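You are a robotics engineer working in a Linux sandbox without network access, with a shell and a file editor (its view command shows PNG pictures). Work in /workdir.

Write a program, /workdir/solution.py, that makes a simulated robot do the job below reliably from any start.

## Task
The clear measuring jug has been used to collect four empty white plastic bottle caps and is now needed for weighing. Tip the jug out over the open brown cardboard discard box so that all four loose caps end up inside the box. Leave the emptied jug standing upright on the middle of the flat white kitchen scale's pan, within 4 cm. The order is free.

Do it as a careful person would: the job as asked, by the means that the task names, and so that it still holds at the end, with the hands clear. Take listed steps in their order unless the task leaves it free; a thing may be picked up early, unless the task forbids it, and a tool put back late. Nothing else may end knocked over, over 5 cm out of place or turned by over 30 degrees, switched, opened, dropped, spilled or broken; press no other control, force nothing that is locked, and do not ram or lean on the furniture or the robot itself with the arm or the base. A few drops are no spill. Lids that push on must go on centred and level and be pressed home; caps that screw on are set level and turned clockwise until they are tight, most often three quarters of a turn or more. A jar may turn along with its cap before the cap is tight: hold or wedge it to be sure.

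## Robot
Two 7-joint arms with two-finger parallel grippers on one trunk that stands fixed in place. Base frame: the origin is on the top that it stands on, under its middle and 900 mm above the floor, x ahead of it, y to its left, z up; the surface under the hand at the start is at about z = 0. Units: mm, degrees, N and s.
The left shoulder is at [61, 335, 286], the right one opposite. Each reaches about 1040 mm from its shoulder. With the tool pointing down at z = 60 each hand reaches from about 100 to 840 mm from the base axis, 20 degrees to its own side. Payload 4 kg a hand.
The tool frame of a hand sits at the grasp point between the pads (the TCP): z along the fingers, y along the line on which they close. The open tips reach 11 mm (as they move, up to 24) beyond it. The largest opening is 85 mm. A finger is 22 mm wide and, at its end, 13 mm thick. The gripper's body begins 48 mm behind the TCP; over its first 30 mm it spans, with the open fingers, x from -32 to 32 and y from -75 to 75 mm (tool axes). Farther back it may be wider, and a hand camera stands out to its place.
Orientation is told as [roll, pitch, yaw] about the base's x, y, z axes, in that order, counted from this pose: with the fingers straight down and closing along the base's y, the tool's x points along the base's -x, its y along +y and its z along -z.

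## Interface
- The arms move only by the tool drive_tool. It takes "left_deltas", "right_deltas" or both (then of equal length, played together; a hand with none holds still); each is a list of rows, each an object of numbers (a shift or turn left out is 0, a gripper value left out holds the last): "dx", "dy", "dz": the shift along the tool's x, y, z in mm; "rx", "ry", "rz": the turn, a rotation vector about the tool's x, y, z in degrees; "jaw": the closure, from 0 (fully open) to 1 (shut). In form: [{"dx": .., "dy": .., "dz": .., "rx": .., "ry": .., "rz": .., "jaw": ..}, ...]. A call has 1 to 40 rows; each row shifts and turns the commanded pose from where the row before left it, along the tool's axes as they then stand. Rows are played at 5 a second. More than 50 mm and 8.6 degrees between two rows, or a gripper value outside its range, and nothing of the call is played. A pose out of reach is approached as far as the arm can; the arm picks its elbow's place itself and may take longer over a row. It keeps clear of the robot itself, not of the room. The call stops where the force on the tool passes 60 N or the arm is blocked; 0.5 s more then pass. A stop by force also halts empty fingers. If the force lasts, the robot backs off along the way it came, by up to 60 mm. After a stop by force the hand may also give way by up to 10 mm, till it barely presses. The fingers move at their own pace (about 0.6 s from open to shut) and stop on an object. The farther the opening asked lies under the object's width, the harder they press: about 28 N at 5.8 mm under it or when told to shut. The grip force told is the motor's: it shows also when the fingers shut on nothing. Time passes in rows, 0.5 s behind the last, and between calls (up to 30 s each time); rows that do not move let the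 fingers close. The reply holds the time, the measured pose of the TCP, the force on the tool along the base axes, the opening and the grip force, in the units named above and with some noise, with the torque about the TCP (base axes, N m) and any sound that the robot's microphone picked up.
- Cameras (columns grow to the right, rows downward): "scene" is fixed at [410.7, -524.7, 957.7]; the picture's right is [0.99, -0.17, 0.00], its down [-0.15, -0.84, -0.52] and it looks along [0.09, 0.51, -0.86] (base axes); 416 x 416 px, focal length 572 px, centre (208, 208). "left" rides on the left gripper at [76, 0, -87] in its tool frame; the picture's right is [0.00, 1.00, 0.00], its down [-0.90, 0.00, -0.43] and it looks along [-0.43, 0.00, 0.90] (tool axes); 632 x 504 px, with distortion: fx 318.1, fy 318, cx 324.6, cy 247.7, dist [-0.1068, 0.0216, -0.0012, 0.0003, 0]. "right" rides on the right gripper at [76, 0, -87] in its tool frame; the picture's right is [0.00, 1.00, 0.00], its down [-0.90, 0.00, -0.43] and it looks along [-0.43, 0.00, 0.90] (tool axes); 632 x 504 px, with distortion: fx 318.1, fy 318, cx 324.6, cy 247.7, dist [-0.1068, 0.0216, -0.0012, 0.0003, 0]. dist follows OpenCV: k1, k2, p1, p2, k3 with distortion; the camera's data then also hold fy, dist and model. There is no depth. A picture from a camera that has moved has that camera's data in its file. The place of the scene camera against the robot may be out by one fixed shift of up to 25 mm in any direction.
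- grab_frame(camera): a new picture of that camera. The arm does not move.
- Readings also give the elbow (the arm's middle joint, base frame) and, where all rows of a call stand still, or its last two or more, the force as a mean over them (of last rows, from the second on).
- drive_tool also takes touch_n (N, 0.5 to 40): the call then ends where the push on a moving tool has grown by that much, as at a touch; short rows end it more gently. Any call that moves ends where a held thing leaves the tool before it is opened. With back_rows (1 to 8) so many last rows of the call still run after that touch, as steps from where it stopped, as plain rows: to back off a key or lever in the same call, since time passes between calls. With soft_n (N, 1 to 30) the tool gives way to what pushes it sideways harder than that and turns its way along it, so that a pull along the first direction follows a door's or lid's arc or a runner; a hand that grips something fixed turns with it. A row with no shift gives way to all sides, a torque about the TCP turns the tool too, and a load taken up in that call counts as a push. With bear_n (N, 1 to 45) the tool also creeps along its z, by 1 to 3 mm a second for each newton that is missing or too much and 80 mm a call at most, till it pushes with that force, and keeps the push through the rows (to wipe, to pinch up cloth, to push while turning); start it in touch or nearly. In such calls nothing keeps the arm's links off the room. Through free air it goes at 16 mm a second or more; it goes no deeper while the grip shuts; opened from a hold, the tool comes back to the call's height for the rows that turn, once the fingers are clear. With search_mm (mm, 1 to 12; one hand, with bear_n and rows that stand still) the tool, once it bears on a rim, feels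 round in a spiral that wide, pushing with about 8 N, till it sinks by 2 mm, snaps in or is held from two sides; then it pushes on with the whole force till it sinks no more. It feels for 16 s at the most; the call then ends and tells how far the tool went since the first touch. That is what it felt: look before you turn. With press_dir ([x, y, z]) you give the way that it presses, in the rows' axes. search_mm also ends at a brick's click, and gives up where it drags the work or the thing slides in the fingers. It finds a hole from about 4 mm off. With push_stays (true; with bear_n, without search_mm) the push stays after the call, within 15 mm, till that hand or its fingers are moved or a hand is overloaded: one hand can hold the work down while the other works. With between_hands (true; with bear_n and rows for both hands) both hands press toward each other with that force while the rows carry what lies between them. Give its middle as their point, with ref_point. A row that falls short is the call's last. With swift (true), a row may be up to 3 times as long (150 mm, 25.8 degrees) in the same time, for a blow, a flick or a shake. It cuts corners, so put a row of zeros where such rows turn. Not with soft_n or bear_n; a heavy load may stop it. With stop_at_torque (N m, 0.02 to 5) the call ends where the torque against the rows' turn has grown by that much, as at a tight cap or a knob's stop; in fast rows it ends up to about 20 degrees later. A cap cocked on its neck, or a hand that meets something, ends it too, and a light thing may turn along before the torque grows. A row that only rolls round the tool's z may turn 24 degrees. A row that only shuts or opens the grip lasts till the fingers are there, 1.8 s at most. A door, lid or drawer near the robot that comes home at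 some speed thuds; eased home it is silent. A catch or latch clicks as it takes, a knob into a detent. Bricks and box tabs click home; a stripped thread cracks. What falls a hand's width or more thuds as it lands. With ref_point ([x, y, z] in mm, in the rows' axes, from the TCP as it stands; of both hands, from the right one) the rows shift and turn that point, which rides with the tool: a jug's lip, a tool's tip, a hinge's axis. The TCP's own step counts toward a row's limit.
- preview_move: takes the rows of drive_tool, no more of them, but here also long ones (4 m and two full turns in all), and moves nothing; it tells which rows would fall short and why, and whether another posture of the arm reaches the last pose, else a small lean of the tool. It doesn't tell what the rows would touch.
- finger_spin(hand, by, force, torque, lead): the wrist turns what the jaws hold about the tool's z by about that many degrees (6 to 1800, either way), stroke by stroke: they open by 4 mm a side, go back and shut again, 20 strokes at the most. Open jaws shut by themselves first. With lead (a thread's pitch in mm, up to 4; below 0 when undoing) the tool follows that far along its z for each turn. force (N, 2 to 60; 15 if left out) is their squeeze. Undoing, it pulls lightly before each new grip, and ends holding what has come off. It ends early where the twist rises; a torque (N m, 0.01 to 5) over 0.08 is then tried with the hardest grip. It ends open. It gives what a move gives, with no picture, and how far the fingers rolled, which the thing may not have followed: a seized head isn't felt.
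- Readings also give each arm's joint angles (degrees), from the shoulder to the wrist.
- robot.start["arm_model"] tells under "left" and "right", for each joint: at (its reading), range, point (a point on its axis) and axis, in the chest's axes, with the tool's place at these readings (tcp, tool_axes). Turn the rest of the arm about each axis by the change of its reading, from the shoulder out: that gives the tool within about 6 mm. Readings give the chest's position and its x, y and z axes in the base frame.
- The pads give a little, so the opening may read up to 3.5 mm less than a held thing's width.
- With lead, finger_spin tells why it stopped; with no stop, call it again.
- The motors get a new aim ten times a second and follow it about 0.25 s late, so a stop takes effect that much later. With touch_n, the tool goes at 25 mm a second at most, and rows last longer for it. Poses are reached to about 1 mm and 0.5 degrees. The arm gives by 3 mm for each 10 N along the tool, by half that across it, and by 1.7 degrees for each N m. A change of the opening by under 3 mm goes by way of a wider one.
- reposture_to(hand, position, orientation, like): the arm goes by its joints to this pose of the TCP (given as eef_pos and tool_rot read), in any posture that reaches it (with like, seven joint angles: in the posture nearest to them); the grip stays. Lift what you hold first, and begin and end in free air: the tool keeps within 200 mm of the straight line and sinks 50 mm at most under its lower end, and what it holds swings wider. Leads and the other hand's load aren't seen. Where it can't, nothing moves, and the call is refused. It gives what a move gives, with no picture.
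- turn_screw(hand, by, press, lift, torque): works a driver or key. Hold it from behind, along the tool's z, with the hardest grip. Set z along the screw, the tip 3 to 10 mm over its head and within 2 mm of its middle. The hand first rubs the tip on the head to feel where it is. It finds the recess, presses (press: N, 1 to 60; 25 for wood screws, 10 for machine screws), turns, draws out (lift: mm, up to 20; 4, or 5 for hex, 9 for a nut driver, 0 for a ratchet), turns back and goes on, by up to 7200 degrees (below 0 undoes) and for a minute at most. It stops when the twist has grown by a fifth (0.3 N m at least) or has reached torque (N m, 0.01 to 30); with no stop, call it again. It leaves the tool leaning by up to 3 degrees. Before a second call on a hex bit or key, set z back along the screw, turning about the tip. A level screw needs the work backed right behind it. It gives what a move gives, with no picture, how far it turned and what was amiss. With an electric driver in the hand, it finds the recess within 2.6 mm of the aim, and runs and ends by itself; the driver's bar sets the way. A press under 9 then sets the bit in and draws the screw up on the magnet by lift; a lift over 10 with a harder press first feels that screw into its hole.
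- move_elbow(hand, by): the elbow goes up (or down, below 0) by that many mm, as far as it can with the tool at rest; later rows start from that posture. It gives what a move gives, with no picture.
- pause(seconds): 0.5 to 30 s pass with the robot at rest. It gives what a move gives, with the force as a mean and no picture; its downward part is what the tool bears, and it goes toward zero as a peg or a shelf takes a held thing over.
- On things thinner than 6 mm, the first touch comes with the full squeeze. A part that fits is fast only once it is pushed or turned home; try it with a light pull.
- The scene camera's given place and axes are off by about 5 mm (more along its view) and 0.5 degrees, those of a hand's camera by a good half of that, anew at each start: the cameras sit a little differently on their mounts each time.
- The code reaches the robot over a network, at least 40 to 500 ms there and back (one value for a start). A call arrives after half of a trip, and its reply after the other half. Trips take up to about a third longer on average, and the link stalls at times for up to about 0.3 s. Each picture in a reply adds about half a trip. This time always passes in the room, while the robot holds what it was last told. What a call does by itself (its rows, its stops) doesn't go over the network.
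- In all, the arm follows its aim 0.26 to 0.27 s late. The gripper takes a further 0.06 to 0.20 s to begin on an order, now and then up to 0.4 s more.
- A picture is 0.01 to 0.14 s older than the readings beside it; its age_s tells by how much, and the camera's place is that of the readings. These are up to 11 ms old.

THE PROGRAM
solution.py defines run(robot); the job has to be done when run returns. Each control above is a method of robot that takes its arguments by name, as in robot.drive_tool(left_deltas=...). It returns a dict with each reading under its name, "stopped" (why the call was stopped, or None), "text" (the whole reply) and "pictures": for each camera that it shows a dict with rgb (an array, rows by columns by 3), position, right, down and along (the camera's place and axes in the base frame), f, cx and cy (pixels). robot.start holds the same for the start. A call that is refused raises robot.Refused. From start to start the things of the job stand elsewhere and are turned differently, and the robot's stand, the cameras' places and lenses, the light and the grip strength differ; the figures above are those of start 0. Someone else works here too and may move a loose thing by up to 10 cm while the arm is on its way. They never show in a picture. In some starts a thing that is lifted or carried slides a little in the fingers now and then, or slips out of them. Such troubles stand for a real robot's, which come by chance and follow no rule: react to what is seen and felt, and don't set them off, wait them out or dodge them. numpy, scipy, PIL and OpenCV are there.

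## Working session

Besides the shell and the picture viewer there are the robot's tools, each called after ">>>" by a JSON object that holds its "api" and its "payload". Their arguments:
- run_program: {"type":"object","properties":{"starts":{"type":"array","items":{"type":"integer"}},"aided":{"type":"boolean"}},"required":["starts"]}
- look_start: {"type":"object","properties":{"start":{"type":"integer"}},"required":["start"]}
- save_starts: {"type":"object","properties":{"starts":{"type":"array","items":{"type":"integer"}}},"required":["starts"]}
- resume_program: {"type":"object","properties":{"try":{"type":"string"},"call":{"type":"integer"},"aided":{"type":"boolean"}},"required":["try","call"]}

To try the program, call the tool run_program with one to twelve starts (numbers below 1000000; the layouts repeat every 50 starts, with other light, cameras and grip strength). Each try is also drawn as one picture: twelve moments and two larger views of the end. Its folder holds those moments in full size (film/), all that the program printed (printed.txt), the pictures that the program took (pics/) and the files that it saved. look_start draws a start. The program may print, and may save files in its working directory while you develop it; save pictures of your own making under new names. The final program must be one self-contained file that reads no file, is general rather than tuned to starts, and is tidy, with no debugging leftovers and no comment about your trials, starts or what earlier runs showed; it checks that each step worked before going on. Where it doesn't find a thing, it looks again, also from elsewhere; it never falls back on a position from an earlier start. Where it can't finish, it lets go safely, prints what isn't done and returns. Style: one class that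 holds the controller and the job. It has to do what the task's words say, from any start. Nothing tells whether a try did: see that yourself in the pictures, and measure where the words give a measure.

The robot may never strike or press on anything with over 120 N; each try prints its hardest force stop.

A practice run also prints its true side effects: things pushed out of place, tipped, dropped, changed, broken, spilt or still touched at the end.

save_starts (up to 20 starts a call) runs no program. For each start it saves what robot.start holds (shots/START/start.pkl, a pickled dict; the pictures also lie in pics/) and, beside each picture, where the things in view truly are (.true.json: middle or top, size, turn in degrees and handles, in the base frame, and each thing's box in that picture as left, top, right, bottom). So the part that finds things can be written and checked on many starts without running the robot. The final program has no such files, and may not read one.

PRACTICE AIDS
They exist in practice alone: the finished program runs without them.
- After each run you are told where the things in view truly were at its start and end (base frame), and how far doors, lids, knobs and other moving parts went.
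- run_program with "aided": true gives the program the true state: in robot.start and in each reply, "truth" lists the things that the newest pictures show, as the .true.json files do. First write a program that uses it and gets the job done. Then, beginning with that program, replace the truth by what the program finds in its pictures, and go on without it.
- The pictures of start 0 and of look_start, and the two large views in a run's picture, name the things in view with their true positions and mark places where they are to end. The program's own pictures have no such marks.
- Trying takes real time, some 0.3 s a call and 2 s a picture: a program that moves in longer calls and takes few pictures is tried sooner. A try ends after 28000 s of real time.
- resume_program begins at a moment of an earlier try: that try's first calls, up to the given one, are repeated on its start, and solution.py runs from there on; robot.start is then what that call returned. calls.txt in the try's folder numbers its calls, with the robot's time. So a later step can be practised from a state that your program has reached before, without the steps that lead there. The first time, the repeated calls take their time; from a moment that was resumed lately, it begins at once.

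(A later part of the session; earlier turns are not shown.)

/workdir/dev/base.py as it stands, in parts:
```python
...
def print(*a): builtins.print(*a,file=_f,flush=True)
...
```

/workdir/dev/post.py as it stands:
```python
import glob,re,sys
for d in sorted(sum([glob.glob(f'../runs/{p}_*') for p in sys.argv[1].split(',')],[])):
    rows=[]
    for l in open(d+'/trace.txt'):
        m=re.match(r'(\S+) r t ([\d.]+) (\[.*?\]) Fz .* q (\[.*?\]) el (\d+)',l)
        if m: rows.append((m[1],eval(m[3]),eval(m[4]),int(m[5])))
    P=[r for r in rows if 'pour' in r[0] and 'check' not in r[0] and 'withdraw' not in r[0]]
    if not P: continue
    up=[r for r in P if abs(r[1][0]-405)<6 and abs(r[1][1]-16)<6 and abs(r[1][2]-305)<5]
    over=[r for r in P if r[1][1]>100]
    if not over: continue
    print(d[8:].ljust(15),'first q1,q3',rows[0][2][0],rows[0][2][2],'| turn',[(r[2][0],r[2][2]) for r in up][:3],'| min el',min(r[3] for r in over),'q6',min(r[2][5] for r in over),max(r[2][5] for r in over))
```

>>> {"api": "run_program", "payload": {"starts": [2037,2063,2062,2077,2061,2078,2079,2081]}}

```text
start 2037: the program ran to its end; ended at 79 s after 41 calls; force stops 0; side effects: none; picture: runs/023_start2037/film.png
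truly, at the start (base frame, mm): measuring jug middle [516.0, -46.0, 73.0], turned -156.0 degrees; delivery carton middle [475.0, 211.0, 75.0], turned -95.0 degrees; kitchen scale pan top [448.0, -255.0, 18.0], turned -90.0 degrees; bottle cap middle [539.0, -14.0, 12.0], turned -65.0 degrees; bottle cap middle [555.0, -50.0, 12.0], turned -68.0 degrees; bottle cap middle [503.0, -30.0, 12.0], turned -68.0 degrees; bottle cap middle [519.0, -66.0, 12.0], turned -65.0 degrees; bottle cap middle [444.0, -403.0, 190.0], turned -93.0 degrees; bottle cap middle [445.0, 425.0, 196.0], turned -80.0 degrees; bottle cap middle [515.0, -397.0, 190.0], turned -90.0 degrees; bottle cap middle [524.0, 428.0, 196.0], turned -110.0 degrees; bottle cap middle [588.0, -406.0, 190.0], turned -88.0 degrees; kitchen scale middle [430.0, -255.0, 9.0], turned -90.0 degrees; kitchen scale tare button middle [344.0, -310.0, 19.0], slid to -0.0 (shut 0.0, open 2.0); bottle cap middle [440.0, 512.0, 196.0], turned -95.0 degrees; green tea bottle middle [444.0, -403.0, 97.0], turned -93.0 degrees
truly, at the end (base frame, mm): measuring jug middle [457.0, -250.0, 91.0], turned 6.0 degrees; delivery carton middle [475.0, 211.0, 75.0], turned -95.0 degrees; kitchen scale pan top [448.0, -255.0, 18.0], turned -90.0 degrees; bottle cap middle [523.0, 308.0, 25.0], turned 85.0 degrees; bottle cap middle [522.0, 116.0, 14.0], turned -137.0 degrees; bottle cap middle [500.0, 165.0, 14.0], turned -170.0 degrees; bottle cap middle [471.0, 112.0, 14.0], turned -34.0 degrees; bottle cap middle [444.0, -403.0, 190.0], turned -93.0 degrees; bottle cap middle [515.0, -397.0, 190.0], turned -90.0 degrees; bottle cap middle [588.0, -406.0, 190.0], turned -88.0 degrees; kitchen scale middle [430.0, -255.0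, 9.0], turned -90.0 degrees; green tea bottle middle [444.0, -403.0, 97.0], turned -93.0 degrees; green tea bottle middle [515.0, -397.0, 97.0], turned -90.0 degrees; kitchen scale tare button middle [344.0, -310.0, 19.0], slid to -0.0 (shut 0.0, open 2.0); green tea bottle middle [588.0, -406.0, 97.0], turned -88.0 degrees; green power key middle [345.0, 596.0, 320.0], slid to -0.0 (shut 0.0, open 4.0)
truly, parts that move: kitchen scale tare button slides from 0 (shut) to 2 (open) mm: -0 at the start, -0 to -0 on the way, -0 at the end; green power key slides from 0 (shut) to 4 (open) mm: -0 at the start, -0 to -0 on the way, -0 at the end; clear ticket flap turns from 0 (shut) to 105 (open) degrees: -0 at the start, -0 to -0 on the way, -0 at the end
Done: the four caps are in the box and the empty jug stands on the scale.

start 2063: the program ran to its end; ended at 85 s after 41 calls; force stops 0; side effects: none; picture: runs/023_start2063/film.png
truly, at the start (base frame, mm): measuring jug middle [472.0, -51.0, 73.0], turned 23.0 degrees; delivery carton middle [362.0, 214.0, 75.0], turned 12.0 degrees; kitchen scale pan top [398.0, -255.0, 18.0], turned -90.0 degrees; bottle cap middle [449.0, -83.0, 12.0], turned 114.0 degrees; bottle cap middle [433.0, -47.0, 12.0], turned 111.0 degrees; bottle cap middle [485.0, -67.0, 12.0], turned 111.0 degrees; bottle cap middle [469.0, -31.0, 12.0], turned 114.0 degrees; bottle cap middle [394.0, -403.0, 190.0], turned -93.0 degrees; bottle cap middle [465.0, -397.0, 190.0], turned -90.0 degrees; bottle cap middle [395.0, 425.0, 196.0], turned -80.0 degrees; bottle cap middle [538.0, -406.0, 190.0], turned -88.0 degrees; bottle cap middle [474.0, 428.0, 196.0], turned -110.0 degrees; kitchen scale middle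 [380.0, -255.0, 9.0], turned -90.0 degrees; green tea bottle middle [394.0, -403.0, 97.0], turned -93.0 degrees; bottle cap middle [392.0, -502.0, 190.0], turned -92.0 degrees; kitchen scale tare button middle [294.0, -310.0, 19.0], slid to -0.0 (shut 0.0, open 2.0)
truly, at the end (base frame, mm): measuring jug middle [379.0, -256.0, 91.0], turned -173.0 degrees; delivery carton middle [362.0, 214.0, 75.0], turned 12.0 degrees; kitchen scale pan top [398.0, -255.0, 18.0], turned -90.0 degrees; bottle cap middle [460.0, 224.0, 25.0], turned 41.0 degrees; bottle cap middle [397.0, 163.0, 14.0], turned 39.0 degrees; bottle cap middle [366.0, 198.0, 14.0], turned -64.0 degrees; bottle cap middle [348.0, 152.0, 14.0], turned 170.0 degrees; bottle cap middle [394.0, -403.0, 190.0], turned -93.0 degrees; bottle cap middle [465.0, -397.0, 190.0], turned -90.0 degrees; bottle cap middle [538.0, -406.0, 190.0], turned -88.0 degrees; kitchen scale middle [380.0, -255.0, 9.0], turned -90.0 degrees; green tea bottle middle [394.0, -403.0, 97.0], turned -93.0 degrees; green tea bottle middle [465.0, -397.0, 97.0], turned -90.0 degrees; kitchen scale tare button middle [294.0, -310.0, 19.0], slid to -0.0 (shut 0.0, open 2.0); green tea bottle middle [538.0, -406.0, 97.0], turned -88.0 degrees; green tea bottle middle [392.0, -502.0, 97.0], turned -92.0 degrees
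truly, parts that move: kitchen scale tare button slides from 0 (shut) to 2 (open) mm: -0 at the start, -0 to -0 on the way, -0 at the end; green power key slides from 0 (shut) to 4 (open) mm: -0 at the start, -0 to -0 on the way, -0 at the end; clear ticket flap turns from 0 (shut) to 105 (open) degrees: -0 at the start, -0 to -0 on the way, -0 at the end
Done: the four caps are in the box and the empty jug stands on the scale.

start 2062: the program ran to its end; ended at 95 s after 43 calls; force stops 0; side effects: none; picture: runs/023_start2062/film.png
truly, at the start (base frame, mm): measuring jug middle [531.0, -11.0, 73.0], turned 23.0 degrees; delivery carton middle [430.0, 242.0, 75.0], turned 87.0 degrees; kitchen scale pan top [448.0, -205.0, 18.0], turned -90.0 degrees; bottle cap middle [507.0, -43.0, 12.0], turned 114.0 degrees; bottle cap middle [492.0, -6.0, 12.0], turned 111.0 degrees; bottle cap middle [543.0, -28.0, 12.0], turned 111.0 degrees; bottle cap middle [528.0, 8.0, 12.0], turned 114.0 degrees; bottle cap middle [444.0, -353.0, 190.0], turned -93.0 degrees; bottle cap middle [515.0, -347.0, 190.0], turned -90.0 degrees; bottle cap middle [445.0, 475.0, 196.0], turned -80.0 degrees; bottle cap middle [442.0, -452.0, 190.0], turned -92.0 degrees; clear ticket flap middle [233.0, 95.0, -3.0], turned to -0.0 degrees (shut 0.0, open 105.0); bottle cap middle [524.0, 478.0, 196.0], turned -110.0 degrees; green tea bottle middle [444.0, -353.0, 97.0], turned -93.0 degrees; bottle cap middle [515.0, -454.0, 190.0], turned -89.0 degrees; price ticket middle [270.0, 77.0, -25.0], turned -90.0 degrees
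truly, at the end (base frame, mm): measuring jug middle [433.0, -205.0, 91.0], turned -176.0 degrees; delivery carton middle [430.0, 242.0, 75.0], turned 87.0 degrees; kitchen scale pan top [448.0, -205.0, 18.0], turned -90.0 degrees; bottle cap middle [480.0, 130.0, 25.0], turned -17.0 degrees; bottle cap middle [374.0, 163.0, 14.0], turned 62.0 degrees; bottle cap middle [425.0, 156.0, 25.0], turned 168.0 degrees; bottle cap middle [480.0, 203.0, 14.0], turned -36.0 degrees; bottle cap middle [444.0, -353.0, 190.0], turned -93.0 degrees; bottle cap middle [515.0, -347.0, 190.0], turned -90.0 degrees; bottle cap middle [588.0, -356.0, 190.0], turned -88.0 degrees; kitchen scale middle [430.0, -205.0, 9.0], turned -90.0 degrees; green tea bottle middle [444.0, -353.0, 97.0], turned -93.0 degrees; green tea bottle middle [515.0, -347.0, 97.0], turned -90.0 degrees; kitchen scale tare button middle [344.0, -260.0, 19.0], slid to -0.0 (shut 0.0, open 2.0); green tea bottle middle [588.0, -356.0, 97.0], turned -88.0 degrees; green tea bottle middle [442.0, -452.0, 97.0], turned -92.0 degrees
truly, parts that move: clear ticket flap turns from 0 (shut) to 105 (open) degrees: -0 at the start, -0 to -0 on the way, -0 at the end; green power key slides from 0 (shut) to 4 (open) mm: -0 at the start, -0 to -0 on the way, -0 at the end; kitchen scale tare button slides from 0 (shut) to 2 (open) mm: -0 at the start, -0 to -0 on the way, -0 at the end
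Done: the four caps are in the box and the empty jug stands on the scale.

start 2077: the program ran to its end; ended at 75 s after 41 calls; force stops 0; side effects: none; picture: runs/023_start2077/film.png
truly, at the start (base frame, mm): measuring jug middle [513.0, -53.0, 73.0], turned -159.0 degrees; delivery carton middle [462.0, 198.0, 75.0], turned -90.0 degrees; kitchen scale pan top [448.0, -255.0, 18.0], turned -90.0 degrees; bottle cap middle [538.0, -23.0, 12.0], turned -68.0 degrees; bottle cap middle [552.0, -60.0, 12.0], turned -71.0 degrees; bottle cap middle [502.0, -37.0, 12.0], turned -71.0 degrees; bottle cap middle [516.0, -73.0, 12.0], turned -68.0 degrees; bottle cap middle [444.0, -403.0, 190.0], turned -93.0 degrees; bottle cap middle [445.0, 425.0, 196.0], turned -80.0 degrees; bottle cap middle [515.0, -397.0, 190.0], turned -90.0 degrees; bottle cap middle [524.0, 428.0, 196.0], turned -110.0 degrees; kitchen scale tare button middle [344.0, -310.0, 19.0], slid to -0.0 (shut 0.0, open 2.0); kitchen scale middle [430.0, -255.0, 9.0], turned -90.0 degrees; bottle cap middle [442.0, -502.0, 190.0], turned -92.0 degrees; green tea bottle middle [444.0, -403.0, 97.0], turned -93.0 degrees; bottle cap middle [440.0, 512.0, 196.0], turned -95.0 degrees
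truly, at the end (base frame, mm): measuring jug middle [461.0, -249.0, 91.0], turned 4.0 degrees; delivery carton middle [462.0, 198.0, 75.0], turned -90.0 degrees; kitchen scale pan top [448.0, -255.0, 18.0], turned -90.0 degrees; bottle cap middle [486.0, 174.0, 14.0], turned 42.0 degrees; bottle cap middle [428.0, 165.0, 14.0], turned -20.0 degrees; bottle cap middle [426.0, 100.0, 14.0], turned -170.0 degrees; bottle cap middle [526.0, 88.0, 25.0], turned -1.0 degrees; bottle cap middle [444.0, -403.0, 190.0], turned -93.0 degrees; bottle cap middle [515.0, -397.0, 190.0], turned -90.0 degrees; bottle cap middle [588.0, -406.0, 190.0], turned -88.0 degrees; kitchen scale middle [430.0, -255.0, 9.0], turned -90.0 degrees; green tea bottle middle [444.0, -403.0, 97.0], turned -93.0 degrees; green tea bottle middle [515.0, -397.0, 97.0], turned -90.0 degrees; kitchen scale tare button middle [344.0, -310.0, 19.0], slid to -0.0 (shut 0.0, open 2.0); green tea bottle middle [588.0, -406.0, 97.0], turned -88.0 degrees; price ticket middle [270.0, -238.0, -25.0], turned -90.0 degrees
truly, parts that move: kitchen scale tare button slides from 0 (shut) to 2 (open) mm: -0 at the start, -0 to -0 on the way, -0 at the end; green power key slides from 0 (shut) to 4 (open) mm: -0 at the start, -0 to -0 on the way, -0 at the end; clear ticket flap turns from 0 (shut) to 105 (open) degrees: -0 at the start, -0 to -0 on the way, -0 at the end
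Done: the four caps are in the box and the empty jug stands on the scale.

start 2061: the program ran to its end; ended at 83 s after 41 calls; force stops 0; side effects: none; picture: runs/023_start2061/film.png
truly, at the start (base frame, mm): measuring jug middle [324.0, -8.0, 73.0], turned 154.0 degrees; delivery carton middle [357.0, 262.0, 75.0], turned 95.0 degrees; kitchen scale pan top [398.0, -205.0, 18.0], turned -90.0 degrees; bottle cap middle [363.0, -5.0, 12.0], turned -114.0 degrees; bottle cap middle [346.0, -40.0, 12.0], turned -117.0 degrees; bottle cap middle [328.0, 12.0, 12.0], turned -117.0 degrees; bottle cap middle [311.0, -23.0, 12.0], turned -115.0 degrees; bottle cap middle [394.0, -353.0, 190.0], turned -93.0 degrees; bottle cap middle [465.0, -347.0, 190.0], turned -90.0 degrees; bottle cap middle [538.0, -356.0, 190.0], turned -88.0 degrees; bottle cap middle [395.0, 475.0, 196.0], turned -80.0 degrees; kitchen scale middle [380.0, -205.0, 9.0], turned -90.0 degrees; green tea bottle middle [394.0, -353.0, 97.0], turned -93.0 degrees; bottle cap middle [474.0, 478.0, 196.0], turned -110.0 degrees; bottle cap middle [392.0, -452.0, 190.0], turned -92.0 degrees; green tea bottle middle [465.0, -347.0, 97.0], turned -90.0 degrees
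truly, at the end (base frame, mm): measuring jug middle [408.0, -201.0, 91.0], turned 2.0 degrees; delivery carton middle [357.0, 262.0, 75.0], turned 95.0 degrees; kitchen scale pan top [398.0, -205.0, 18.0], turned -90.0 degrees; bottle cap middle [361.0, 245.0, 25.0], turned 16.0 degrees; bottle cap middle [420.0, 208.0, 25.0], turned 64.0 degrees; bottle cap middle [314.0, 180.0, 14.0], turned 132.0 degrees; bottle cap middle [409.0, 166.0, 14.0], turned -133.0 degrees; bottle cap middle [394.0, -353.0, 190.0], turned -93.0 degrees; bottle cap middle [465.0, -347.0, 190.0], turned -90.0 degrees; bottle cap middle [538.0, -356.0, 190.0], turned -88.0 degrees; kitchen scale middle [380.0, -205.0, 9.0], turned -90.0 degrees; green tea bottle middle [394.0, -353.0, 97.0], turned -93.0 degrees; green tea bottle middle [465.0, -347.0, 97.0], turned -90.0 degrees; kitchen scale tare button middle [294.0, -260.0, 19.0], slid to -0.0 (shut 0.0, open 2.0); green tea bottle middle [538.0, -356.0, 97.0], turned -88.0 degrees; green tea bottle middle [392.0, -452.0, 97.0], turned -92.0 degrees
truly, parts that move: green power key slides from 0 (shut) to 4 (open) mm: -0 at the start, -0 to -0 on the way, -0 at the end; clear ticket flap turns from 0 (shut) to 105 (open) degrees: -0 at the start, -0 to -0 on the way, -0 at the end; kitchen scale tare button slides from 0 (shut) to 2 (open) mm: -0 at the start, -0 to -0 on the way, -0 at the end
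Done: the four caps are in the box and the empty jug stands on the scale.

start 2078: the program ran to its end; ended at 74 s after 41 calls; force stops 0; side effects: none; picture: runs/023_start2078/film.png
truly, at the start (base frame, mm): measuring jug middle [432.0, 23.0, 73.0], turned 15.0 degrees; delivery carton middle [463.0, 293.0, 75.0], turned 89.0 degrees; kitchen scale pan top [398.0, -155.0, 18.0], turned -90.0 degrees; bottle cap middle [404.0, -5.0, 12.0], turned 106.0 degrees; bottle cap middle [394.0, 33.0, 12.0], turned 103.0 degrees; bottle cap middle [442.0, 5.0, 12.0], turned 103.0 degrees; bottle cap middle [432.0, 43.0, 12.0], turned 106.0 degrees; bottle cap middle [394.0, -303.0, 190.0], turned -93.0 degrees; bottle cap middle [465.0, -297.0, 190.0], turned -90.0 degrees; bottle cap middle [538.0, -306.0, 190.0], turned -88.0 degrees; bottle cap middle [392.0, -402.0, 190.0], turned -92.0 degrees; green tea bottle middle [394.0, -303.0, 97.0], turned -93.0 degrees; kitchen scale middle [380.0, -155.0, 9.0], turned -90.0 degrees; green tea bottle middle [465.0, -297.0, 97.0], turned -90.0 degrees; bottle cap middle [465.0, -404.0, 190.0], turned -89.0 degrees; kitchen scale tare button middle [294.0, -210.0, 19.0], slid to -0.0 (shut 0.0, open 2.0)
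truly, at the end (base frame, mm): measuring jug middle [385.0, -154.0, 91.0], turned -179.0 degrees; delivery carton middle [463.0, 293.0, 75.0], turned 89.0 degrees; kitchen scale pan top [398.0, -155.0, 18.0], turned -90.0 degrees; bottle cap middle [457.0, 191.0, 25.0], turned 97.0 degrees; bottle cap middle [430.0, 233.0, 14.0], turned -150.0 degrees; bottle cap middle [399.0, 213.0, 23.0], turned -33.0 degrees; bottle cap middle [513.0, 231.0, 14.0], turned -52.0 degrees; bottle cap middle [394.0, -303.0, 190.0], turned -93.0 degrees; bottle cap middle [465.0, -297.0, 190.0], turned -90.0 degrees; bottle cap middle [538.0, -306.0, 190.0], turned -88.0 degrees; kitchen scale middle [380.0, -155.0, 9.0], turned -90.0 degrees; green tea bottle middle [394.0, -303.0, 97.0], turned -93.0 degrees; green tea bottle middle [465.0, -297.0, 97.0], turned -90.0 degrees; kitchen scale tare button middle [294.0, -210.0, 19.0], slid to -0.0 (shut 0.0, open 2.0); green tea bottle middle [538.0, -306.0, 97.0], turned -88.0 degrees; green tea bottle middle [392.0, -402.0, 97.0], turned -92.0 degrees
truly, parts that move: kitchen scale tare button slides from 0 (shut) to 2 (open) mm: -0 at the start, -0 to -0 on the way, -0 at the end; green power key slides from 0 (shut) to 4 (open) mm: -0 at the start, -0 to -0 on the way, -0 at the end; clear ticket flap turns from 0 (shut) to 105 (open) degrees: -0 at the start, -0 to -0 on the way, -0 at the end
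Done: the four caps are in the box and the empty jug stands on the scale.

start 2079: the program ran to its end; ended at 86 s after 41 calls; force stops 0; side effects: none; picture: runs/023_start2079/film.png
truly, at the start (base frame, mm): measuring jug middle [510.0, 62.0, 73.0], turned 167.0 degrees; delivery carton middle [412.0, 298.0, 75.0], turned -90.0 degrees; kitchen scale pan top [398.0, -155.0, 18.0], turned -90.0 degrees; bottle cap middle [547.0, 74.0, 12.0], turned -102.0 degrees; bottle cap middle [538.0, 35.0, 12.0], turned -105.0 degrees; bottle cap middle [509.0, 82.0, 12.0], turned -105.0 degrees; bottle cap middle [500.0, 44.0, 12.0], turned -102.0 degrees; bottle cap middle [394.0, -303.0, 190.0], turned -93.0 degrees; bottle cap middle [465.0, -297.0, 190.0], turned -90.0 degrees; bottle cap middle [538.0, -306.0, 190.0], turned -88.0 degrees; bottle cap middle [392.0, -402.0, 190.0], turned -92.0 degrees; green tea bottle middle [394.0, -303.0, 97.0], turned -93.0 degrees; bottle cap middle [465.0, -404.0, 190.0], turned -89.0 degrees; green tea bottle middle [465.0, -297.0, 97.0], turned -90.0 degrees; kitchen scale middle [380.0, -155.0, 9.0], turned -90.0 degrees; kitchen scale tare button middle [294.0, -210.0, 19.0], slid to -0.0 (shut 0.0, open 2.0)
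truly, at the end (base frame, mm): measuring jug middle [405.0, -159.0, 91.0], turned 2.0 degrees; delivery carton middle [412.0, 298.0, 75.0], turned -90.0 degrees; kitchen scale pan top [398.0, -155.0, 18.0], turned -90.0 degrees; bottle cap middle [477.0, 188.0, 25.0], turned 1.0 degrees; bottle cap middle [418.0, 244.0, 14.0], turned 29.0 degrees; bottle cap middle [414.0, 301.0, 14.0], turned 167.0 degrees; bottle cap middle [391.0, 207.0, 14.0], turned -162.0 degrees; bottle cap middle [394.0, -303.0, 190.0], turned -93.0 degrees; bottle cap middle [465.0, -297.0, 190.0], turned -90.0 degrees; bottle cap middle [538.0, -306.0, 190.0], turned -88.0 degrees; kitchen scale middle [380.0, -155.0, 9.0], turned -90.0 degrees; green tea bottle middle [394.0, -303.0, 97.0], turned -93.0 degrees; green tea bottle middle [465.0, -297.0, 97.0], turned -90.0 degrees; kitchen scale tare button middle [294.0, -210.0, 19.0], slid to -0.0 (shut 0.0, open 2.0); green tea bottle middle [538.0, -306.0, 97.0], turned -88.0 degrees; green tea bottle middle [392.0, -402.0, 97.0], turned -92.0 degrees
truly, parts that move: kitchen scale tare button slides from 0 (shut) to 2 (open) mm: -0 at the start, -0 to -0 on the way, -0 at the end; green power key slides from 0 (shut) to 4 (open) mm: -0 at the start, -0 to -0 on the way, -0 at the end; clear ticket flap turns from 0 (shut) to 105 (open) degrees: -0 at the start, -0 to -0 on the way, -0 at the end
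Done: the four caps are in the box and the empty jug stands on the scale.

start 2081: the program ran to its end; ended at 78 s after 41 calls; force stops 0; side effects: none; picture: runs/023_start2081/film.png
truly, at the start (base frame, mm): measuring jug middle [482.0, 49.0, 73.0], turned -164.0 degrees; delivery carton middle [489.0, 306.0, 75.0], turned -80.0 degrees; kitchen scale pan top [448.0, -155.0, 18.0], turned -90.0 degrees; bottle cap middle [509.0, 77.0, 12.0], turned -72.0 degrees; bottle cap middle [520.0, 40.0, 12.0], turned -75.0 degrees; bottle cap middle [472.0, 66.0, 12.0], turned -75.0 degrees; bottle cap middle [483.0, 29.0, 12.0], turned -73.0 degrees; bottle cap middle [444.0, -303.0, 190.0], turned -93.0 degrees; bottle cap middle [515.0, -297.0, 190.0], turned -90.0 degrees; bottle cap middle [588.0, -306.0, 190.0], turned -88.0 degrees; bottle cap middle [442.0, -402.0, 190.0], turned -92.0 degrees; bottle cap middle [445.0, 525.0, 196.0], turned -80.0 degrees; bottle cap middle [515.0, -404.0, 190.0], turned -89.0 degrees; green tea bottle middle [444.0, -303.0, 97.0], turned -93.0 degrees; green tea bottle middle [515.0, -297.0, 97.0], turned -90.0 degrees
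truly, at the end (base frame, mm): measuring jug middle [463.0, -155.0, 91.0], turned -2.0 degrees; delivery carton middle [489.0, 306.0, 75.0], turned -80.0 degrees; kitchen scale pan top [448.0, -155.0, 18.0], turned -90.0 degrees; bottle cap middle [533.0, 308.0, 14.0], turned 150.0 degrees; bottle cap middle [436.0, 273.0, 25.0], turned -28.0 degrees; bottle cap middle [468.0, 247.0, 14.0], turned -87.0 degrees; bottle cap middle [513.0, 272.0, 14.0], turned -17.0 degrees; bottle cap middle [444.0, -303.0, 190.0], turned -93.0 degrees; bottle cap middle [515.0, -297.0, 190.0], turned -90.0 degrees; bottle cap middle [588.0, -306.0, 190.0], turned -88.0 degrees; kitchen scale middle [430.0, -155.0, 9.0], turned -90.0 degrees; green tea bottle middle [444.0, -303.0, 97.0], turned -93.0 degrees; green tea bottle middle [515.0, -297.0, 97.0], turned -90.0 degrees; kitchen scale tare button middle [344.0, -210.0, 19.0], slid to -0.0 (shut 0.0, open 2.0); green tea bottle middle [588.0, -306.0, 97.0], turned -88.0 degrees; green tea bottle middle [442.0, -402.0, 97.0], turned -92.0 degrees
truly, parts that move: kitchen scale tare button slides from 0 (shut) to 2 (open) mm: -0 at the start, -0 to -0 on the way, -0 at the end; clear ticket flap turns from 0 (shut) to 105 (open) degrees: -0 at the start, -0 to -0 on the way, -0 at the end
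Done: the four caps are in the box and the empty jug stands on the scale.
```

```bash
cd /workdir/dev; for d in ../runs/023_*; do echo $d $(grep -h grip_side $d/trace.txt) $(grep -h "^grip r" $d/trace.txt | head -1 | cut -c1-100) $(grep -h see_boxed $d/trace.txt); done; python post.py 023
cat > xs3.py <<'E'

REL = 66
class Stick(Dev):
    def grip_side(s, jug, handle):
        if s.pours or handle is None: return super().grip_side(jug, handle)
        c = [handle + REL + 180 * k for k in range(-4, 3)]
        return min([x for x in c if -300 <= x <= -66], key=lambda x: abs(x + 90))
    def count_boxed(s):
        n = super().count_boxed(); print('count', n)
        return n if s.pours > 1 else min(n, 3)
def run(robot):
    j = Stick(robot)
    try: j.run()
    finally: pickle.dump(j.log, open('looks.pkl', 'wb'))
E
cat sol.py tail.py xs3.py > ../solution.py
```

```text
../runs/023_start2037 grip_side -75 grip r t 24.7 [546, -94, 115] Fz -0.1 w 4.6 34.2 q [14, 43, -16, 83, 9, 55, 164] el 596 see_boxed 4
../runs/023_start2061 grip_side -115 grip r t 26.0 [309, -64, 116] Fz 0.7 w 4.7 18.8 q [42, 22, -4, 122, 0, 32, 109] el 676 see_boxed 4
../runs/023_start2062 grip_side -75 grip r t 33.7 [532, -74, 116] Fz 0.2 w 3.7 20.3 q [19, 42, -12, 84, 5, 54, 164] el 601 see_boxed 4
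../runs/023_start2063 grip_side -75 grip r t 26.2 [476, -112, 116] Fz 1.1 w 4.7 32.6 q [14, 35, -16, 98, 7, 47, 162] el 633 see_boxed 4
../runs/023_start2077 grip_side -75 grip r t 22.9 [541, -108, 117] Fz -0.8 w 3.7 29.8 q [12, 42, -18, 85, 10, 54, 163] el 602 see_boxed 4
../runs/023_start2078 grip_side -75 grip r t 22.7 [431, -36, 114] Fz -0.4 w 5.3 31.4 q [32, 34, -6, 98, 0, 46, 158] el 634 see_boxed 4
../runs/023_start2079 grip_side -105 grip r t 27.5 [508, 8, 115] Fz 0.4 w 5.0 18.1 q [35, 42, 0, 82, -3, 53, 130] el 597 see_boxed 4
../runs/023_start2081 grip_side -75 grip r t 23.4 [509, 0, 116] Fz 2.7 w 5.1 39.6 q [30, 43, -8, 80, 2, 56, 159] el 596 see_boxed 4
023_start2037   first q1,q3 38 -3 | turn [(51, 7), (58, 19)] | min el 470 q6 43 105
023_start2061   first q1,q3 38 -4 | turn [(59, 21), (56, 17)] | min el 474 q6 28 108
023_start2062   first q1,q3 37 -5 | turn [(52, 10), (57, 18)] | min el 471 q6 37 105
023_start2063   first q1,q3 37 -4 | turn [(50, 6), (58, 19)] | min el 465 q6 35 111
023_start2077   first q1,q3 37 -4 | turn [(50, 5), (57, 18)] | min el 468 q6 44 106
023_start2078   first q1,q3 39 -1 | turn [(58, 20), (58, 20)] | min el 457 q6 37 99
023_start2079   first q1,q3 37 -5 | turn [(59, 22), (58, 20)] | min el 460 q6 32 102
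023_start2081   first q1,q3 38 -3 | turn [(56, 16), (58, 19)] | min el 445 q6 39 96
```

>>> {"api": "run_program", "payload": {"starts": [3037,3063,3062,3077,3078,3081]}}

```text
start 3037: the program ran to its end; ended at 117 s after 58 calls; force stops 0; side effects: none; picture: runs/024_start3037/film.png
truly, at the start (base frame, mm): measuring jug middle [516.0, -46.0, 73.0], turned -156.0 degrees; delivery carton middle [475.0, 211.0, 75.0], turned -95.0 degrees; kitchen scale pan top [448.0, -255.0, 18.0], turned -90.0 degrees; bottle cap middle [539.0, -14.0, 12.0], turned -65.0 degrees; bottle cap middle [555.0, -50.0, 12.0], turned -68.0 degrees; bottle cap middle [503.0, -30.0, 12.0], turned -68.0 degrees; bottle cap middle [519.0, -66.0, 12.0], turned -65.0 degrees; bottle cap middle [445.0, 425.0, 196.0], turned -80.0 degrees; bottle cap middle [444.0, -403.0, 190.0], turned -93.0 degrees; bottle cap middle [524.0, 428.0, 196.0], turned -110.0 degrees; bottle cap middle [515.0, -397.0, 190.0], turned -90.0 degrees; bottle cap middle [440.0, 512.0, 196.0], turned -95.0 degrees; mint water bottle middle [445.0, 425.0, 101.0], turned -80.0 degrees; bottle cap middle [604.0, 432.0, 196.0], turned -60.0 degrees; bottle cap middle [520.0, 515.0, 196.0], turned -75.0 degrees; clear ticket flap middle [233.0, 45.0, -3.0], turned to -0.0 degrees (shut 0.0, open 105.0)
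truly, at the end (base frame, mm): measuring jug middle [463.0, -255.0, 91.0], turned 12.0 degrees; delivery carton middle [475.0, 211.0, 75.0], turned -95.0 degrees; kitchen scale pan top [448.0, -255.0, 18.0], turned -90.0 degrees; bottle cap middle [490.0, 163.0, 14.0], turned -94.0 degrees; bottle cap middle [514.0, 213.0, 14.0], turned 145.0 degrees; bottle cap middle [431.0, 211.0, 14.0], turned -17.0 degrees; bottle cap middle [431.0, 136.0, 14.0], turned 125.0 degrees; bottle cap middle [444.0, -403.0, 190.0], turned -93.0 degrees; bottle cap middle [515.0, -397.0, 190.0], turned -90.0 degrees; bottle cap middle [588.0, -406.0, 190.0], turned -88.0 degrees; kitchen scale middle [430.0, -255.0, 9.0], turned -90.0 degrees; green tea bottle middle [444.0, -403.0, 97.0], turned -93.0 degrees; green tea bottle middle [515.0, -397.0, 97.0], turned -90.0 degrees; kitchen scale tare button middle [344.0, -310.0, 19.0], slid to -0.0 (shut 0.0, open 2.0); green tea bottle middle [588.0, -406.0, 97.0], turned -88.0 degrees; green power key middle [345.0, 596.0, 320.0], slid to -0.0 (shut 0.0, open 4.0)
truly, parts that move: clear ticket flap turns from 0 (shut) to 105 (open) degrees: -0 at the start, -0 to -0 on the way, -0 at the end; green power key slides from 0 (shut) to 4 (open) mm: -0 at the start, -0 to -0 on the way, -0 at the end; kitchen scale tare button slides from 0 (shut) to 2 (open) mm: -0 at the start, -0 to -0 on the way, -0 at the end
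count 4
Setback: only 3 caps show in the box
count 4
Done: the four caps are in the box and the empty jug stands on the scale.

start 3063: the program ran to its end; ended at 132 s after 60 calls; force stops 0; side effects: none; picture: runs/024_start3063/film.png
truly, at the start (base frame, mm): measuring jug middle [472.0, -51.0, 73.0], turned 23.0 degrees; delivery carton middle [362.0, 214.0, 75.0], turned 12.0 degrees; kitchen scale pan top [398.0, -255.0, 18.0], turned -90.0 degrees; bottle cap middle [449.0, -83.0, 12.0], turned 114.0 degrees; bottle cap middle [433.0, -47.0, 12.0], turned 111.0 degrees; bottle cap middle [485.0, -67.0, 12.0], turned 111.0 degrees; bottle cap middle [469.0, -31.0, 12.0], turned 114.0 degrees; bottle cap middle [394.0, -403.0, 190.0], turned -93.0 degrees; bottle cap middle [465.0, -397.0, 190.0], turned -90.0 degrees; bottle cap middle [395.0, 425.0, 196.0], turned -80.0 degrees; bottle cap middle [474.0, 428.0, 196.0], turned -110.0 degrees; bottle cap middle [538.0, -406.0, 190.0], turned -88.0 degrees; bottle cap middle [392.0, -502.0, 190.0], turned -92.0 degrees; bottle cap middle [554.0, 432.0, 196.0], turned -60.0 degrees
truly, at the end (base frame, mm): measuring jug middle [386.0, -257.0, 91.0], turned -155.0 degrees; delivery carton middle [362.0, 214.0, 75.0], turned 12.0 degrees; kitchen scale pan top [398.0, -255.0, 18.0], turned -90.0 degrees; bottle cap middle [285.0, 127.0, 25.0], turned -169.0 degrees; bottle cap middle [344.0, 159.0, 14.0], turned 62.0 degrees; bottle cap middle [376.0, 188.0, 14.0], turned 48.0 degrees; bottle cap middle [341.0, 157.0, 31.0], turned 157.0 degrees; bottle cap middle [394.0, -403.0, 190.0], turned -93.0 degrees; bottle cap middle [465.0, -397.0, 190.0], turned -90.0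 degrees; bottle cap middle [538.0, -406.0, 190.0], turned -88.0 degrees; kitchen scale middle [380.0, -255.0, 9.0], turned -90.0 degrees; green tea bottle middle [394.0, -403.0, 97.0], turned -93.0 degrees; green tea bottle middle [465.0, -397.0, 97.0], turned -90.0 degrees; kitchen scale tare button middle [294.0, -310.0, 19.0], slid to -0.0 (shut 0.0, open 2.0); green tea bottle middle [538.0, -406.0, 97.0], turned -88.0 degrees; green tea bottle middle [392.0, -502.0, 97.0], turned -92.0 degrees
truly, parts that move: green power key slides from 0 (shut) to 4 (open) mm: -0 at the start, -0 to -0 on the way, -0 at the end; kitchen scale tare button slides from 0 (shut) to 2 (open) mm: -0 at the start, -0 to -0 on the way, -0 at the end; clear ticket flap turns from 0 (shut) to 105 (open) degrees: -0 at the start, -0 to -0 on the way, -0 at the end
count 4
Setback: only 3 caps show in the box
count 4
Done: the four caps are in the box and the empty jug stands on the scale.

start 3062: the program ran to its end; ended at 111 s after 60 calls; force stops 0; side effects: none; picture: runs/024_start3062/film.png
truly, at the start (base frame, mm): measuring jug middle [531.0, -11.0, 73.0], turned 23.0 degrees; delivery carton middle [430.0, 242.0, 75.0], turned 87.0 degrees; kitchen scale pan top [448.0, -205.0, 18.0], turned -90.0 degrees; bottle cap middle [507.0, -43.0, 12.0], turned 114.0 degrees; bottle cap middle [492.0, -6.0, 12.0], turned 111.0 degrees; bottle cap middle [543.0, -28.0, 12.0], turned 111.0 degrees; bottle cap middle [528.0, 8.0, 12.0], turned 114.0 degrees; bottle cap middle [444.0, -353.0, 190.0], turned -93.0 degrees; bottle cap middle [515.0, -347.0, 190.0], turned -90.0 degrees; bottle cap middle [445.0, 475.0, 196.0], turned -80.0 degrees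; bottle cap middle [442.0, -452.0, 190.0], turned -92.0 degrees; green tea bottle middle [444.0, -353.0, 97.0], turned -93.0 degrees; kitchen scale middle [430.0, -205.0, 9.0], turned -90.0 degrees; kitchen scale tare button middle [344.0, -260.0, 19.0], slid to -0.0 (shut 0.0, open 2.0); bottle cap middle [524.0, 478.0, 196.0], turned -110.0 degrees; clear ticket flap middle [233.0, 95.0, -3.0], turned to -0.0 degrees (shut 0.0, open 105.0)
truly, at the end (base frame, mm): measuring jug middle [440.0, -204.0, 91.0], turned -151.0 degrees; delivery carton middle [430.0, 242.0, 75.0], turned 87.0 degrees; kitchen scale pan top [448.0, -205.0, 18.0], turned -90.0 degrees; bottle cap middle [404.0, 143.0, 14.0], turned -86.0 degrees; bottle cap middle [417.0, 172.0, 23.0], turned 37.0 degrees; bottle cap middle [414.0, 266.0, 14.0], turned 72.0 degrees; bottle cap middle [429.0, 219.0, 25.0], turned 1.0 degrees; bottle cap middle [444.0, -353.0, 190.0], turned -93.0 degrees; bottle cap middle [515.0, -347.0, 190.0], turned -90.0 degrees; bottle cap middle [588.0, -356.0, 190.0], turned -88.0 degrees; kitchen scale middle [430.0, -205.0, 9.0], turned -90.0 degrees; green tea bottle middle [444.0, -353.0, 97.0], turned -93.0 degrees; green tea bottle middle [515.0, -347.0, 97.0], turned -90.0 degrees; kitchen scale tare button middle [344.0, -260.0, 19.0], slid to -0.0 (shut 0.0, open 2.0); green tea bottle middle [588.0, -356.0, 97.0], turned -88.0 degrees; price ticket middle [270.0, -188.0, -25.0], turned -90.0 degrees
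truly, parts that move: kitchen scale tare button slides from 0 (shut) to 2 (open) mm: -0 at the start, -0 to -0 on the way, -0 at the end; clear ticket flap turns from 0 (shut) to 105 (open) degrees: -0 at the start, -0 to -0 on the way, -0 at the end; green power key slides from 0 (shut) to 4 (open) mm: -0 at the start, -0 to -0 on the way, -0 at the end
count 4
Setback: only 3 caps show in the box
count 4
Done: the four caps are in the box and the empty jug stands on the scale.

start 3077: the program ran to its end; ended at 106 s after 58 calls; force stops 0; side effects: none; picture: runs/024_start3077/film.png
truly, at the start (base frame, mm): measuring jug middle [513.0, -53.0, 73.0], turned -159.0 degrees; delivery carton middle [462.0, 198.0, 75.0], turned -90.0 degrees; kitchen scale pan top [448.0, -255.0, 18.0], turned -90.0 degrees; bottle cap middle [538.0, -23.0, 12.0], turned -68.0 degrees; bottle cap middle [552.0, -60.0, 12.0], turned -71.0 degrees; bottle cap middle [502.0, -37.0, 12.0], turned -71.0 degrees; bottle cap middle [516.0, -73.0, 12.0], turned -68.0 degrees; bottle cap middle [445.0, 425.0, 196.0], turned -80.0 degrees; bottle cap middle [444.0, -403.0, 190.0], turned -93.0 degrees; bottle cap middle [524.0, 428.0, 196.0], turned -110.0 degrees; bottle cap middle [515.0, -397.0, 190.0], turned -90.0 degrees; clear ticket flap middle [233.0, 45.0, -3.0], turned to -0.0 degrees (shut 0.0, open 105.0); bottle cap middle [440.0, 512.0, 196.0], turned -95.0 degrees; bottle cap middle [604.0, 432.0, 196.0], turned -60.0 degrees; mint water bottle middle [445.0, 425.0, 101.0], turned -80.0 degrees; price ticket middle [270.0, 27.0, -25.0], turned -90.0 degrees
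truly, at the end (base frame, mm): measuring jug middle [460.0, -253.0, 91.0], turned 19.0 degrees; delivery carton middle [462.0, 198.0, 75.0], turned -90.0 degrees; kitchen scale pan top [448.0, -255.0, 18.0], turned -90.0 degrees; bottle cap middle [480.0, 147.0, 14.0], turned -165.0 degrees; bottle cap middle [443.0, 178.0, 14.0], turned -5.0 degrees; bottle cap middle [456.0, 193.0, 25.0], turned 144.0 degrees; bottle cap middle [442.0, 120.0, 25.0], turned 166.0 degrees; bottle cap middle [444.0, -403.0, 190.0], turned -93.0 degrees; bottle cap middle [515.0, -397.0, 190.0], turned -90.0 degrees; bottle cap middle [588.0, -406.0, 190.0], turned -88.0 degrees; kitchen scale middle [430.0, -255.0, 9.0], turned -90.0 degrees; green tea bottle middle [444.0, -403.0, 97.0], turned -93.0 degrees; green tea bottle middle [515.0, -397.0, 97.0], turned -90.0 degrees; kitchen scale tare button middle [344.0, -310.0, 19.0], slid to -0.0 (shut 0.0, open 2.0); green tea bottle middle [588.0, -406.0, 97.0], turned -88.0 degrees; green tea bottle middle [442.0, -502.0, 97.0], turned -92.0 degrees
truly, parts that move: clear ticket flap turns from 0 (shut) to 105 (open) degrees: -0 at the start, -0 to -0 on the way, -0 at the end; green power key slides from 0 (shut) to 4 (open) mm: -0 at the start, -0 to -0 on the way, -0 at the end; kitchen scale tare button slides from 0 (shut) to 2 (open) mm: -0 at the start, -0 to -0 on the way, -0 at the end
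count 4
Setback: only 3 caps show in the box
count 4
Done: the four caps are in the box and the empty jug stands on the scale.

start 3078: the program ran to its end; ended at 115 s after 60 calls; force stops 0; side effects: none; picture: runs/024_start3078/film.png
truly, at the start (base frame, mm): measuring jug middle [432.0, 23.0, 73.0], turned 15.0 degrees; delivery carton middle [463.0, 293.0, 75.0], turned 89.0 degrees; kitchen scale pan top [398.0, -155.0, 18.0], turned -90.0 degrees; bottle cap middle [404.0, -5.0, 12.0], turned 106.0 degrees; bottle cap middle [394.0, 33.0, 12.0], turned 103.0 degrees; bottle cap middle [442.0, 5.0, 12.0], turned 103.0 degrees; bottle cap middle [432.0, 43.0, 12.0], turned 106.0 degrees; bottle cap middle [394.0, -303.0, 190.0], turned -93.0 degrees; bottle cap middle [465.0, -297.0, 190.0], turned -90.0 degrees; bottle cap middle [538.0, -306.0, 190.0], turned -88.0 degrees; bottle cap middle [392.0, -402.0, 190.0], turned -92.0 degrees; green tea bottle middle [394.0, -303.0, 97.0], turned -93.0 degrees; bottle cap middle [465.0, -404.0, 190.0], turned -89.0 degrees; green tea bottle middle [465.0, -297.0, 97.0], turned -90.0 degrees; kitchen scale middle [380.0, -155.0, 9.0], turned -90.0 degrees; kitchen scale tare button middle [294.0, -210.0, 19.0], slid to -0.0 (shut 0.0, open 2.0)
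truly, at the end (base frame, mm): measuring jug middle [384.0, -158.0, 91.0], turned -154.0 degrees; delivery carton middle [463.0, 293.0, 75.0], turned 89.0 degrees; kitchen scale pan top [398.0, -155.0, 18.0], turned -90.0 degrees; bottle cap middle [399.0, 179.0, 25.0], turned -179.0 degrees; bottle cap middle [522.0, 351.0, 14.0], turned 177.0 degrees; bottle cap middle [520.0, 305.0, 25.0], turned -148.0 degrees; bottle cap middle [445.0, 262.0, 14.0], turned 49.0 degrees; bottle cap middle [394.0, -303.0, 190.0], turned -93.0 degrees; bottle cap middle [465.0, -297.0, 190.0], turned -90.0 degrees; bottle cap middle [538.0, -306.0, 190.0], turned -88.0 degrees; kitchen scale middle [380.0, -155.0, 9.0], turned -90.0 degrees; green tea bottle middle [394.0, -303.0, 97.0], turned -93.0 degrees; green tea bottle middle [465.0, -297.0, 97.0], turned -90.0 degrees; kitchen scale tare button middle [294.0, -210.0, 19.0], slid to -0.0 (shut 0.0, open 2.0); green tea bottle middle [538.0, -306.0, 97.0], turned -88.0 degrees; green tea bottle middle [392.0, -402.0, 97.0], turned -92.0 degrees
truly, parts that move: kitchen scale tare button slides from 0 (shut) to 2 (open) mm: -0 at the start, -0 to -0 on the way, -0 at the end; clear ticket flap turns from 0 (shut) to 105 (open) degrees: -0 at the start, -0 to -0 on the way, -0 at the end
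count 3
Setback: only 3 caps show in the box
count 4
Done: the four caps are in the box and the empty jug stands on the scale.

start 3081: the program ran to its end; ended at 112 s after 58 calls; force stops 0; side effects: none; picture: runs/024_start3081/film.png
truly, at the start (base frame, mm): measuring jug middle [482.0, 49.0, 73.0], turned -164.0 degrees; delivery carton middle [489.0, 306.0, 75.0], turned -80.0 degrees; kitchen scale pan top [448.0, -155.0, 18.0], turned -90.0 degrees; bottle cap middle [509.0, 77.0, 12.0], turned -72.0 degrees; bottle cap middle [520.0, 40.0, 12.0], turned -75.0 degrees; bottle cap middle [472.0, 66.0, 12.0], turned -75.0 degrees; bottle cap middle [483.0, 29.0, 12.0], turned -73.0 degrees; bottle cap middle [444.0, -303.0, 190.0], turned -93.0 degrees; bottle cap middle [515.0, -297.0, 190.0], turned -90.0 degrees; bottle cap middle [588.0, -306.0, 190.0], turned -88.0 degrees; green tea bottle middle [444.0, -303.0, 97.0], turned -93.0 degrees; kitchen scale middle [430.0, -155.0, 9.0], turned -90.0 degrees; green tea bottle middle [515.0, -297.0, 97.0], turned -90.0 degrees; bottle cap middle [442.0, -402.0, 190.0], turned -92.0 degrees; bottle cap middle [515.0, -404.0, 190.0], turned -89.0 degrees; bottle cap middle [445.0, 525.0, 196.0], turned -80.0 degrees
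truly, at the end (base frame, mm): measuring jug middle [457.0, -150.0, 91.0], turned 20.0 degrees; delivery carton middle [489.0, 306.0, 75.0], turned -80.0 degrees; kitchen scale pan top [448.0, -155.0, 18.0], turned -90.0 degrees; bottle cap middle [526.0, 254.0, 14.0], turned 120.0 degrees; bottle cap middle [440.0, 246.0, 14.0], turned 92.0 degrees; bottle cap middle [455.0, 282.0, 14.0], turned -143.0 degrees; bottle cap middle [500.0, 290.0, 14.0], turned 74.0 degrees; bottle cap middle [444.0, -303.0, 190.0], turned -93.0 degrees; bottle cap middle [515.0, -297.0, 190.0], turned -90.0 degrees; bottle cap middle [588.0, -306.0, 190.0], turned -88.0 degrees; kitchen scale middle [430.0, -155.0, 9.0], turned -90.0 degrees; green tea bottle middle [444.0, -303.0, 97.0], turned -93.0 degrees; green tea bottle middle [515.0, -297.0, 97.0], turned -90.0 degrees; kitchen scale tare button middle [344.0, -210.0, 19.0], slid to -0.0 (shut 0.0, open 2.0); green tea bottle middle [588.0, -306.0, 97.0], turned -88.0 degrees; green tea bottle middle [442.0, -402.0, 97.0], turned -92.0 degrees
truly, parts that move: clear ticket flap turns from 0 (shut) to 105 (open) degrees: -0 at the start, -0 to -0 on the way, -0 at the end; kitchen scale tare button slides from 0 (shut) to 2 (open) mm: -0 at the start, -0 to -0 on the way, -0 at the end
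count 4
Setback: only 3 caps show in the box
count 4
Done: the four caps are in the box and the empty jug stands on the scale.
```

```bash
cd /workdir/dev; cp sol.py ../solution.py; python -m pyflakes ../solution.py 2>&1 | head; awk 'length>100' ../solution.py; grep -n "open(\|pickle\|truth\|import" ../solution.py; md5sum ../solution.py
```

```text
python3.13: No module named pyflakes
6:from collections import namedtuple
8:import cv2
9:import numpy as np
10:from scipy import fft
11:from scipy.spatial.transform import Rotation, Slerp
f6a7e95398294dfd75bb98e4e461047d  ../solution.py
```

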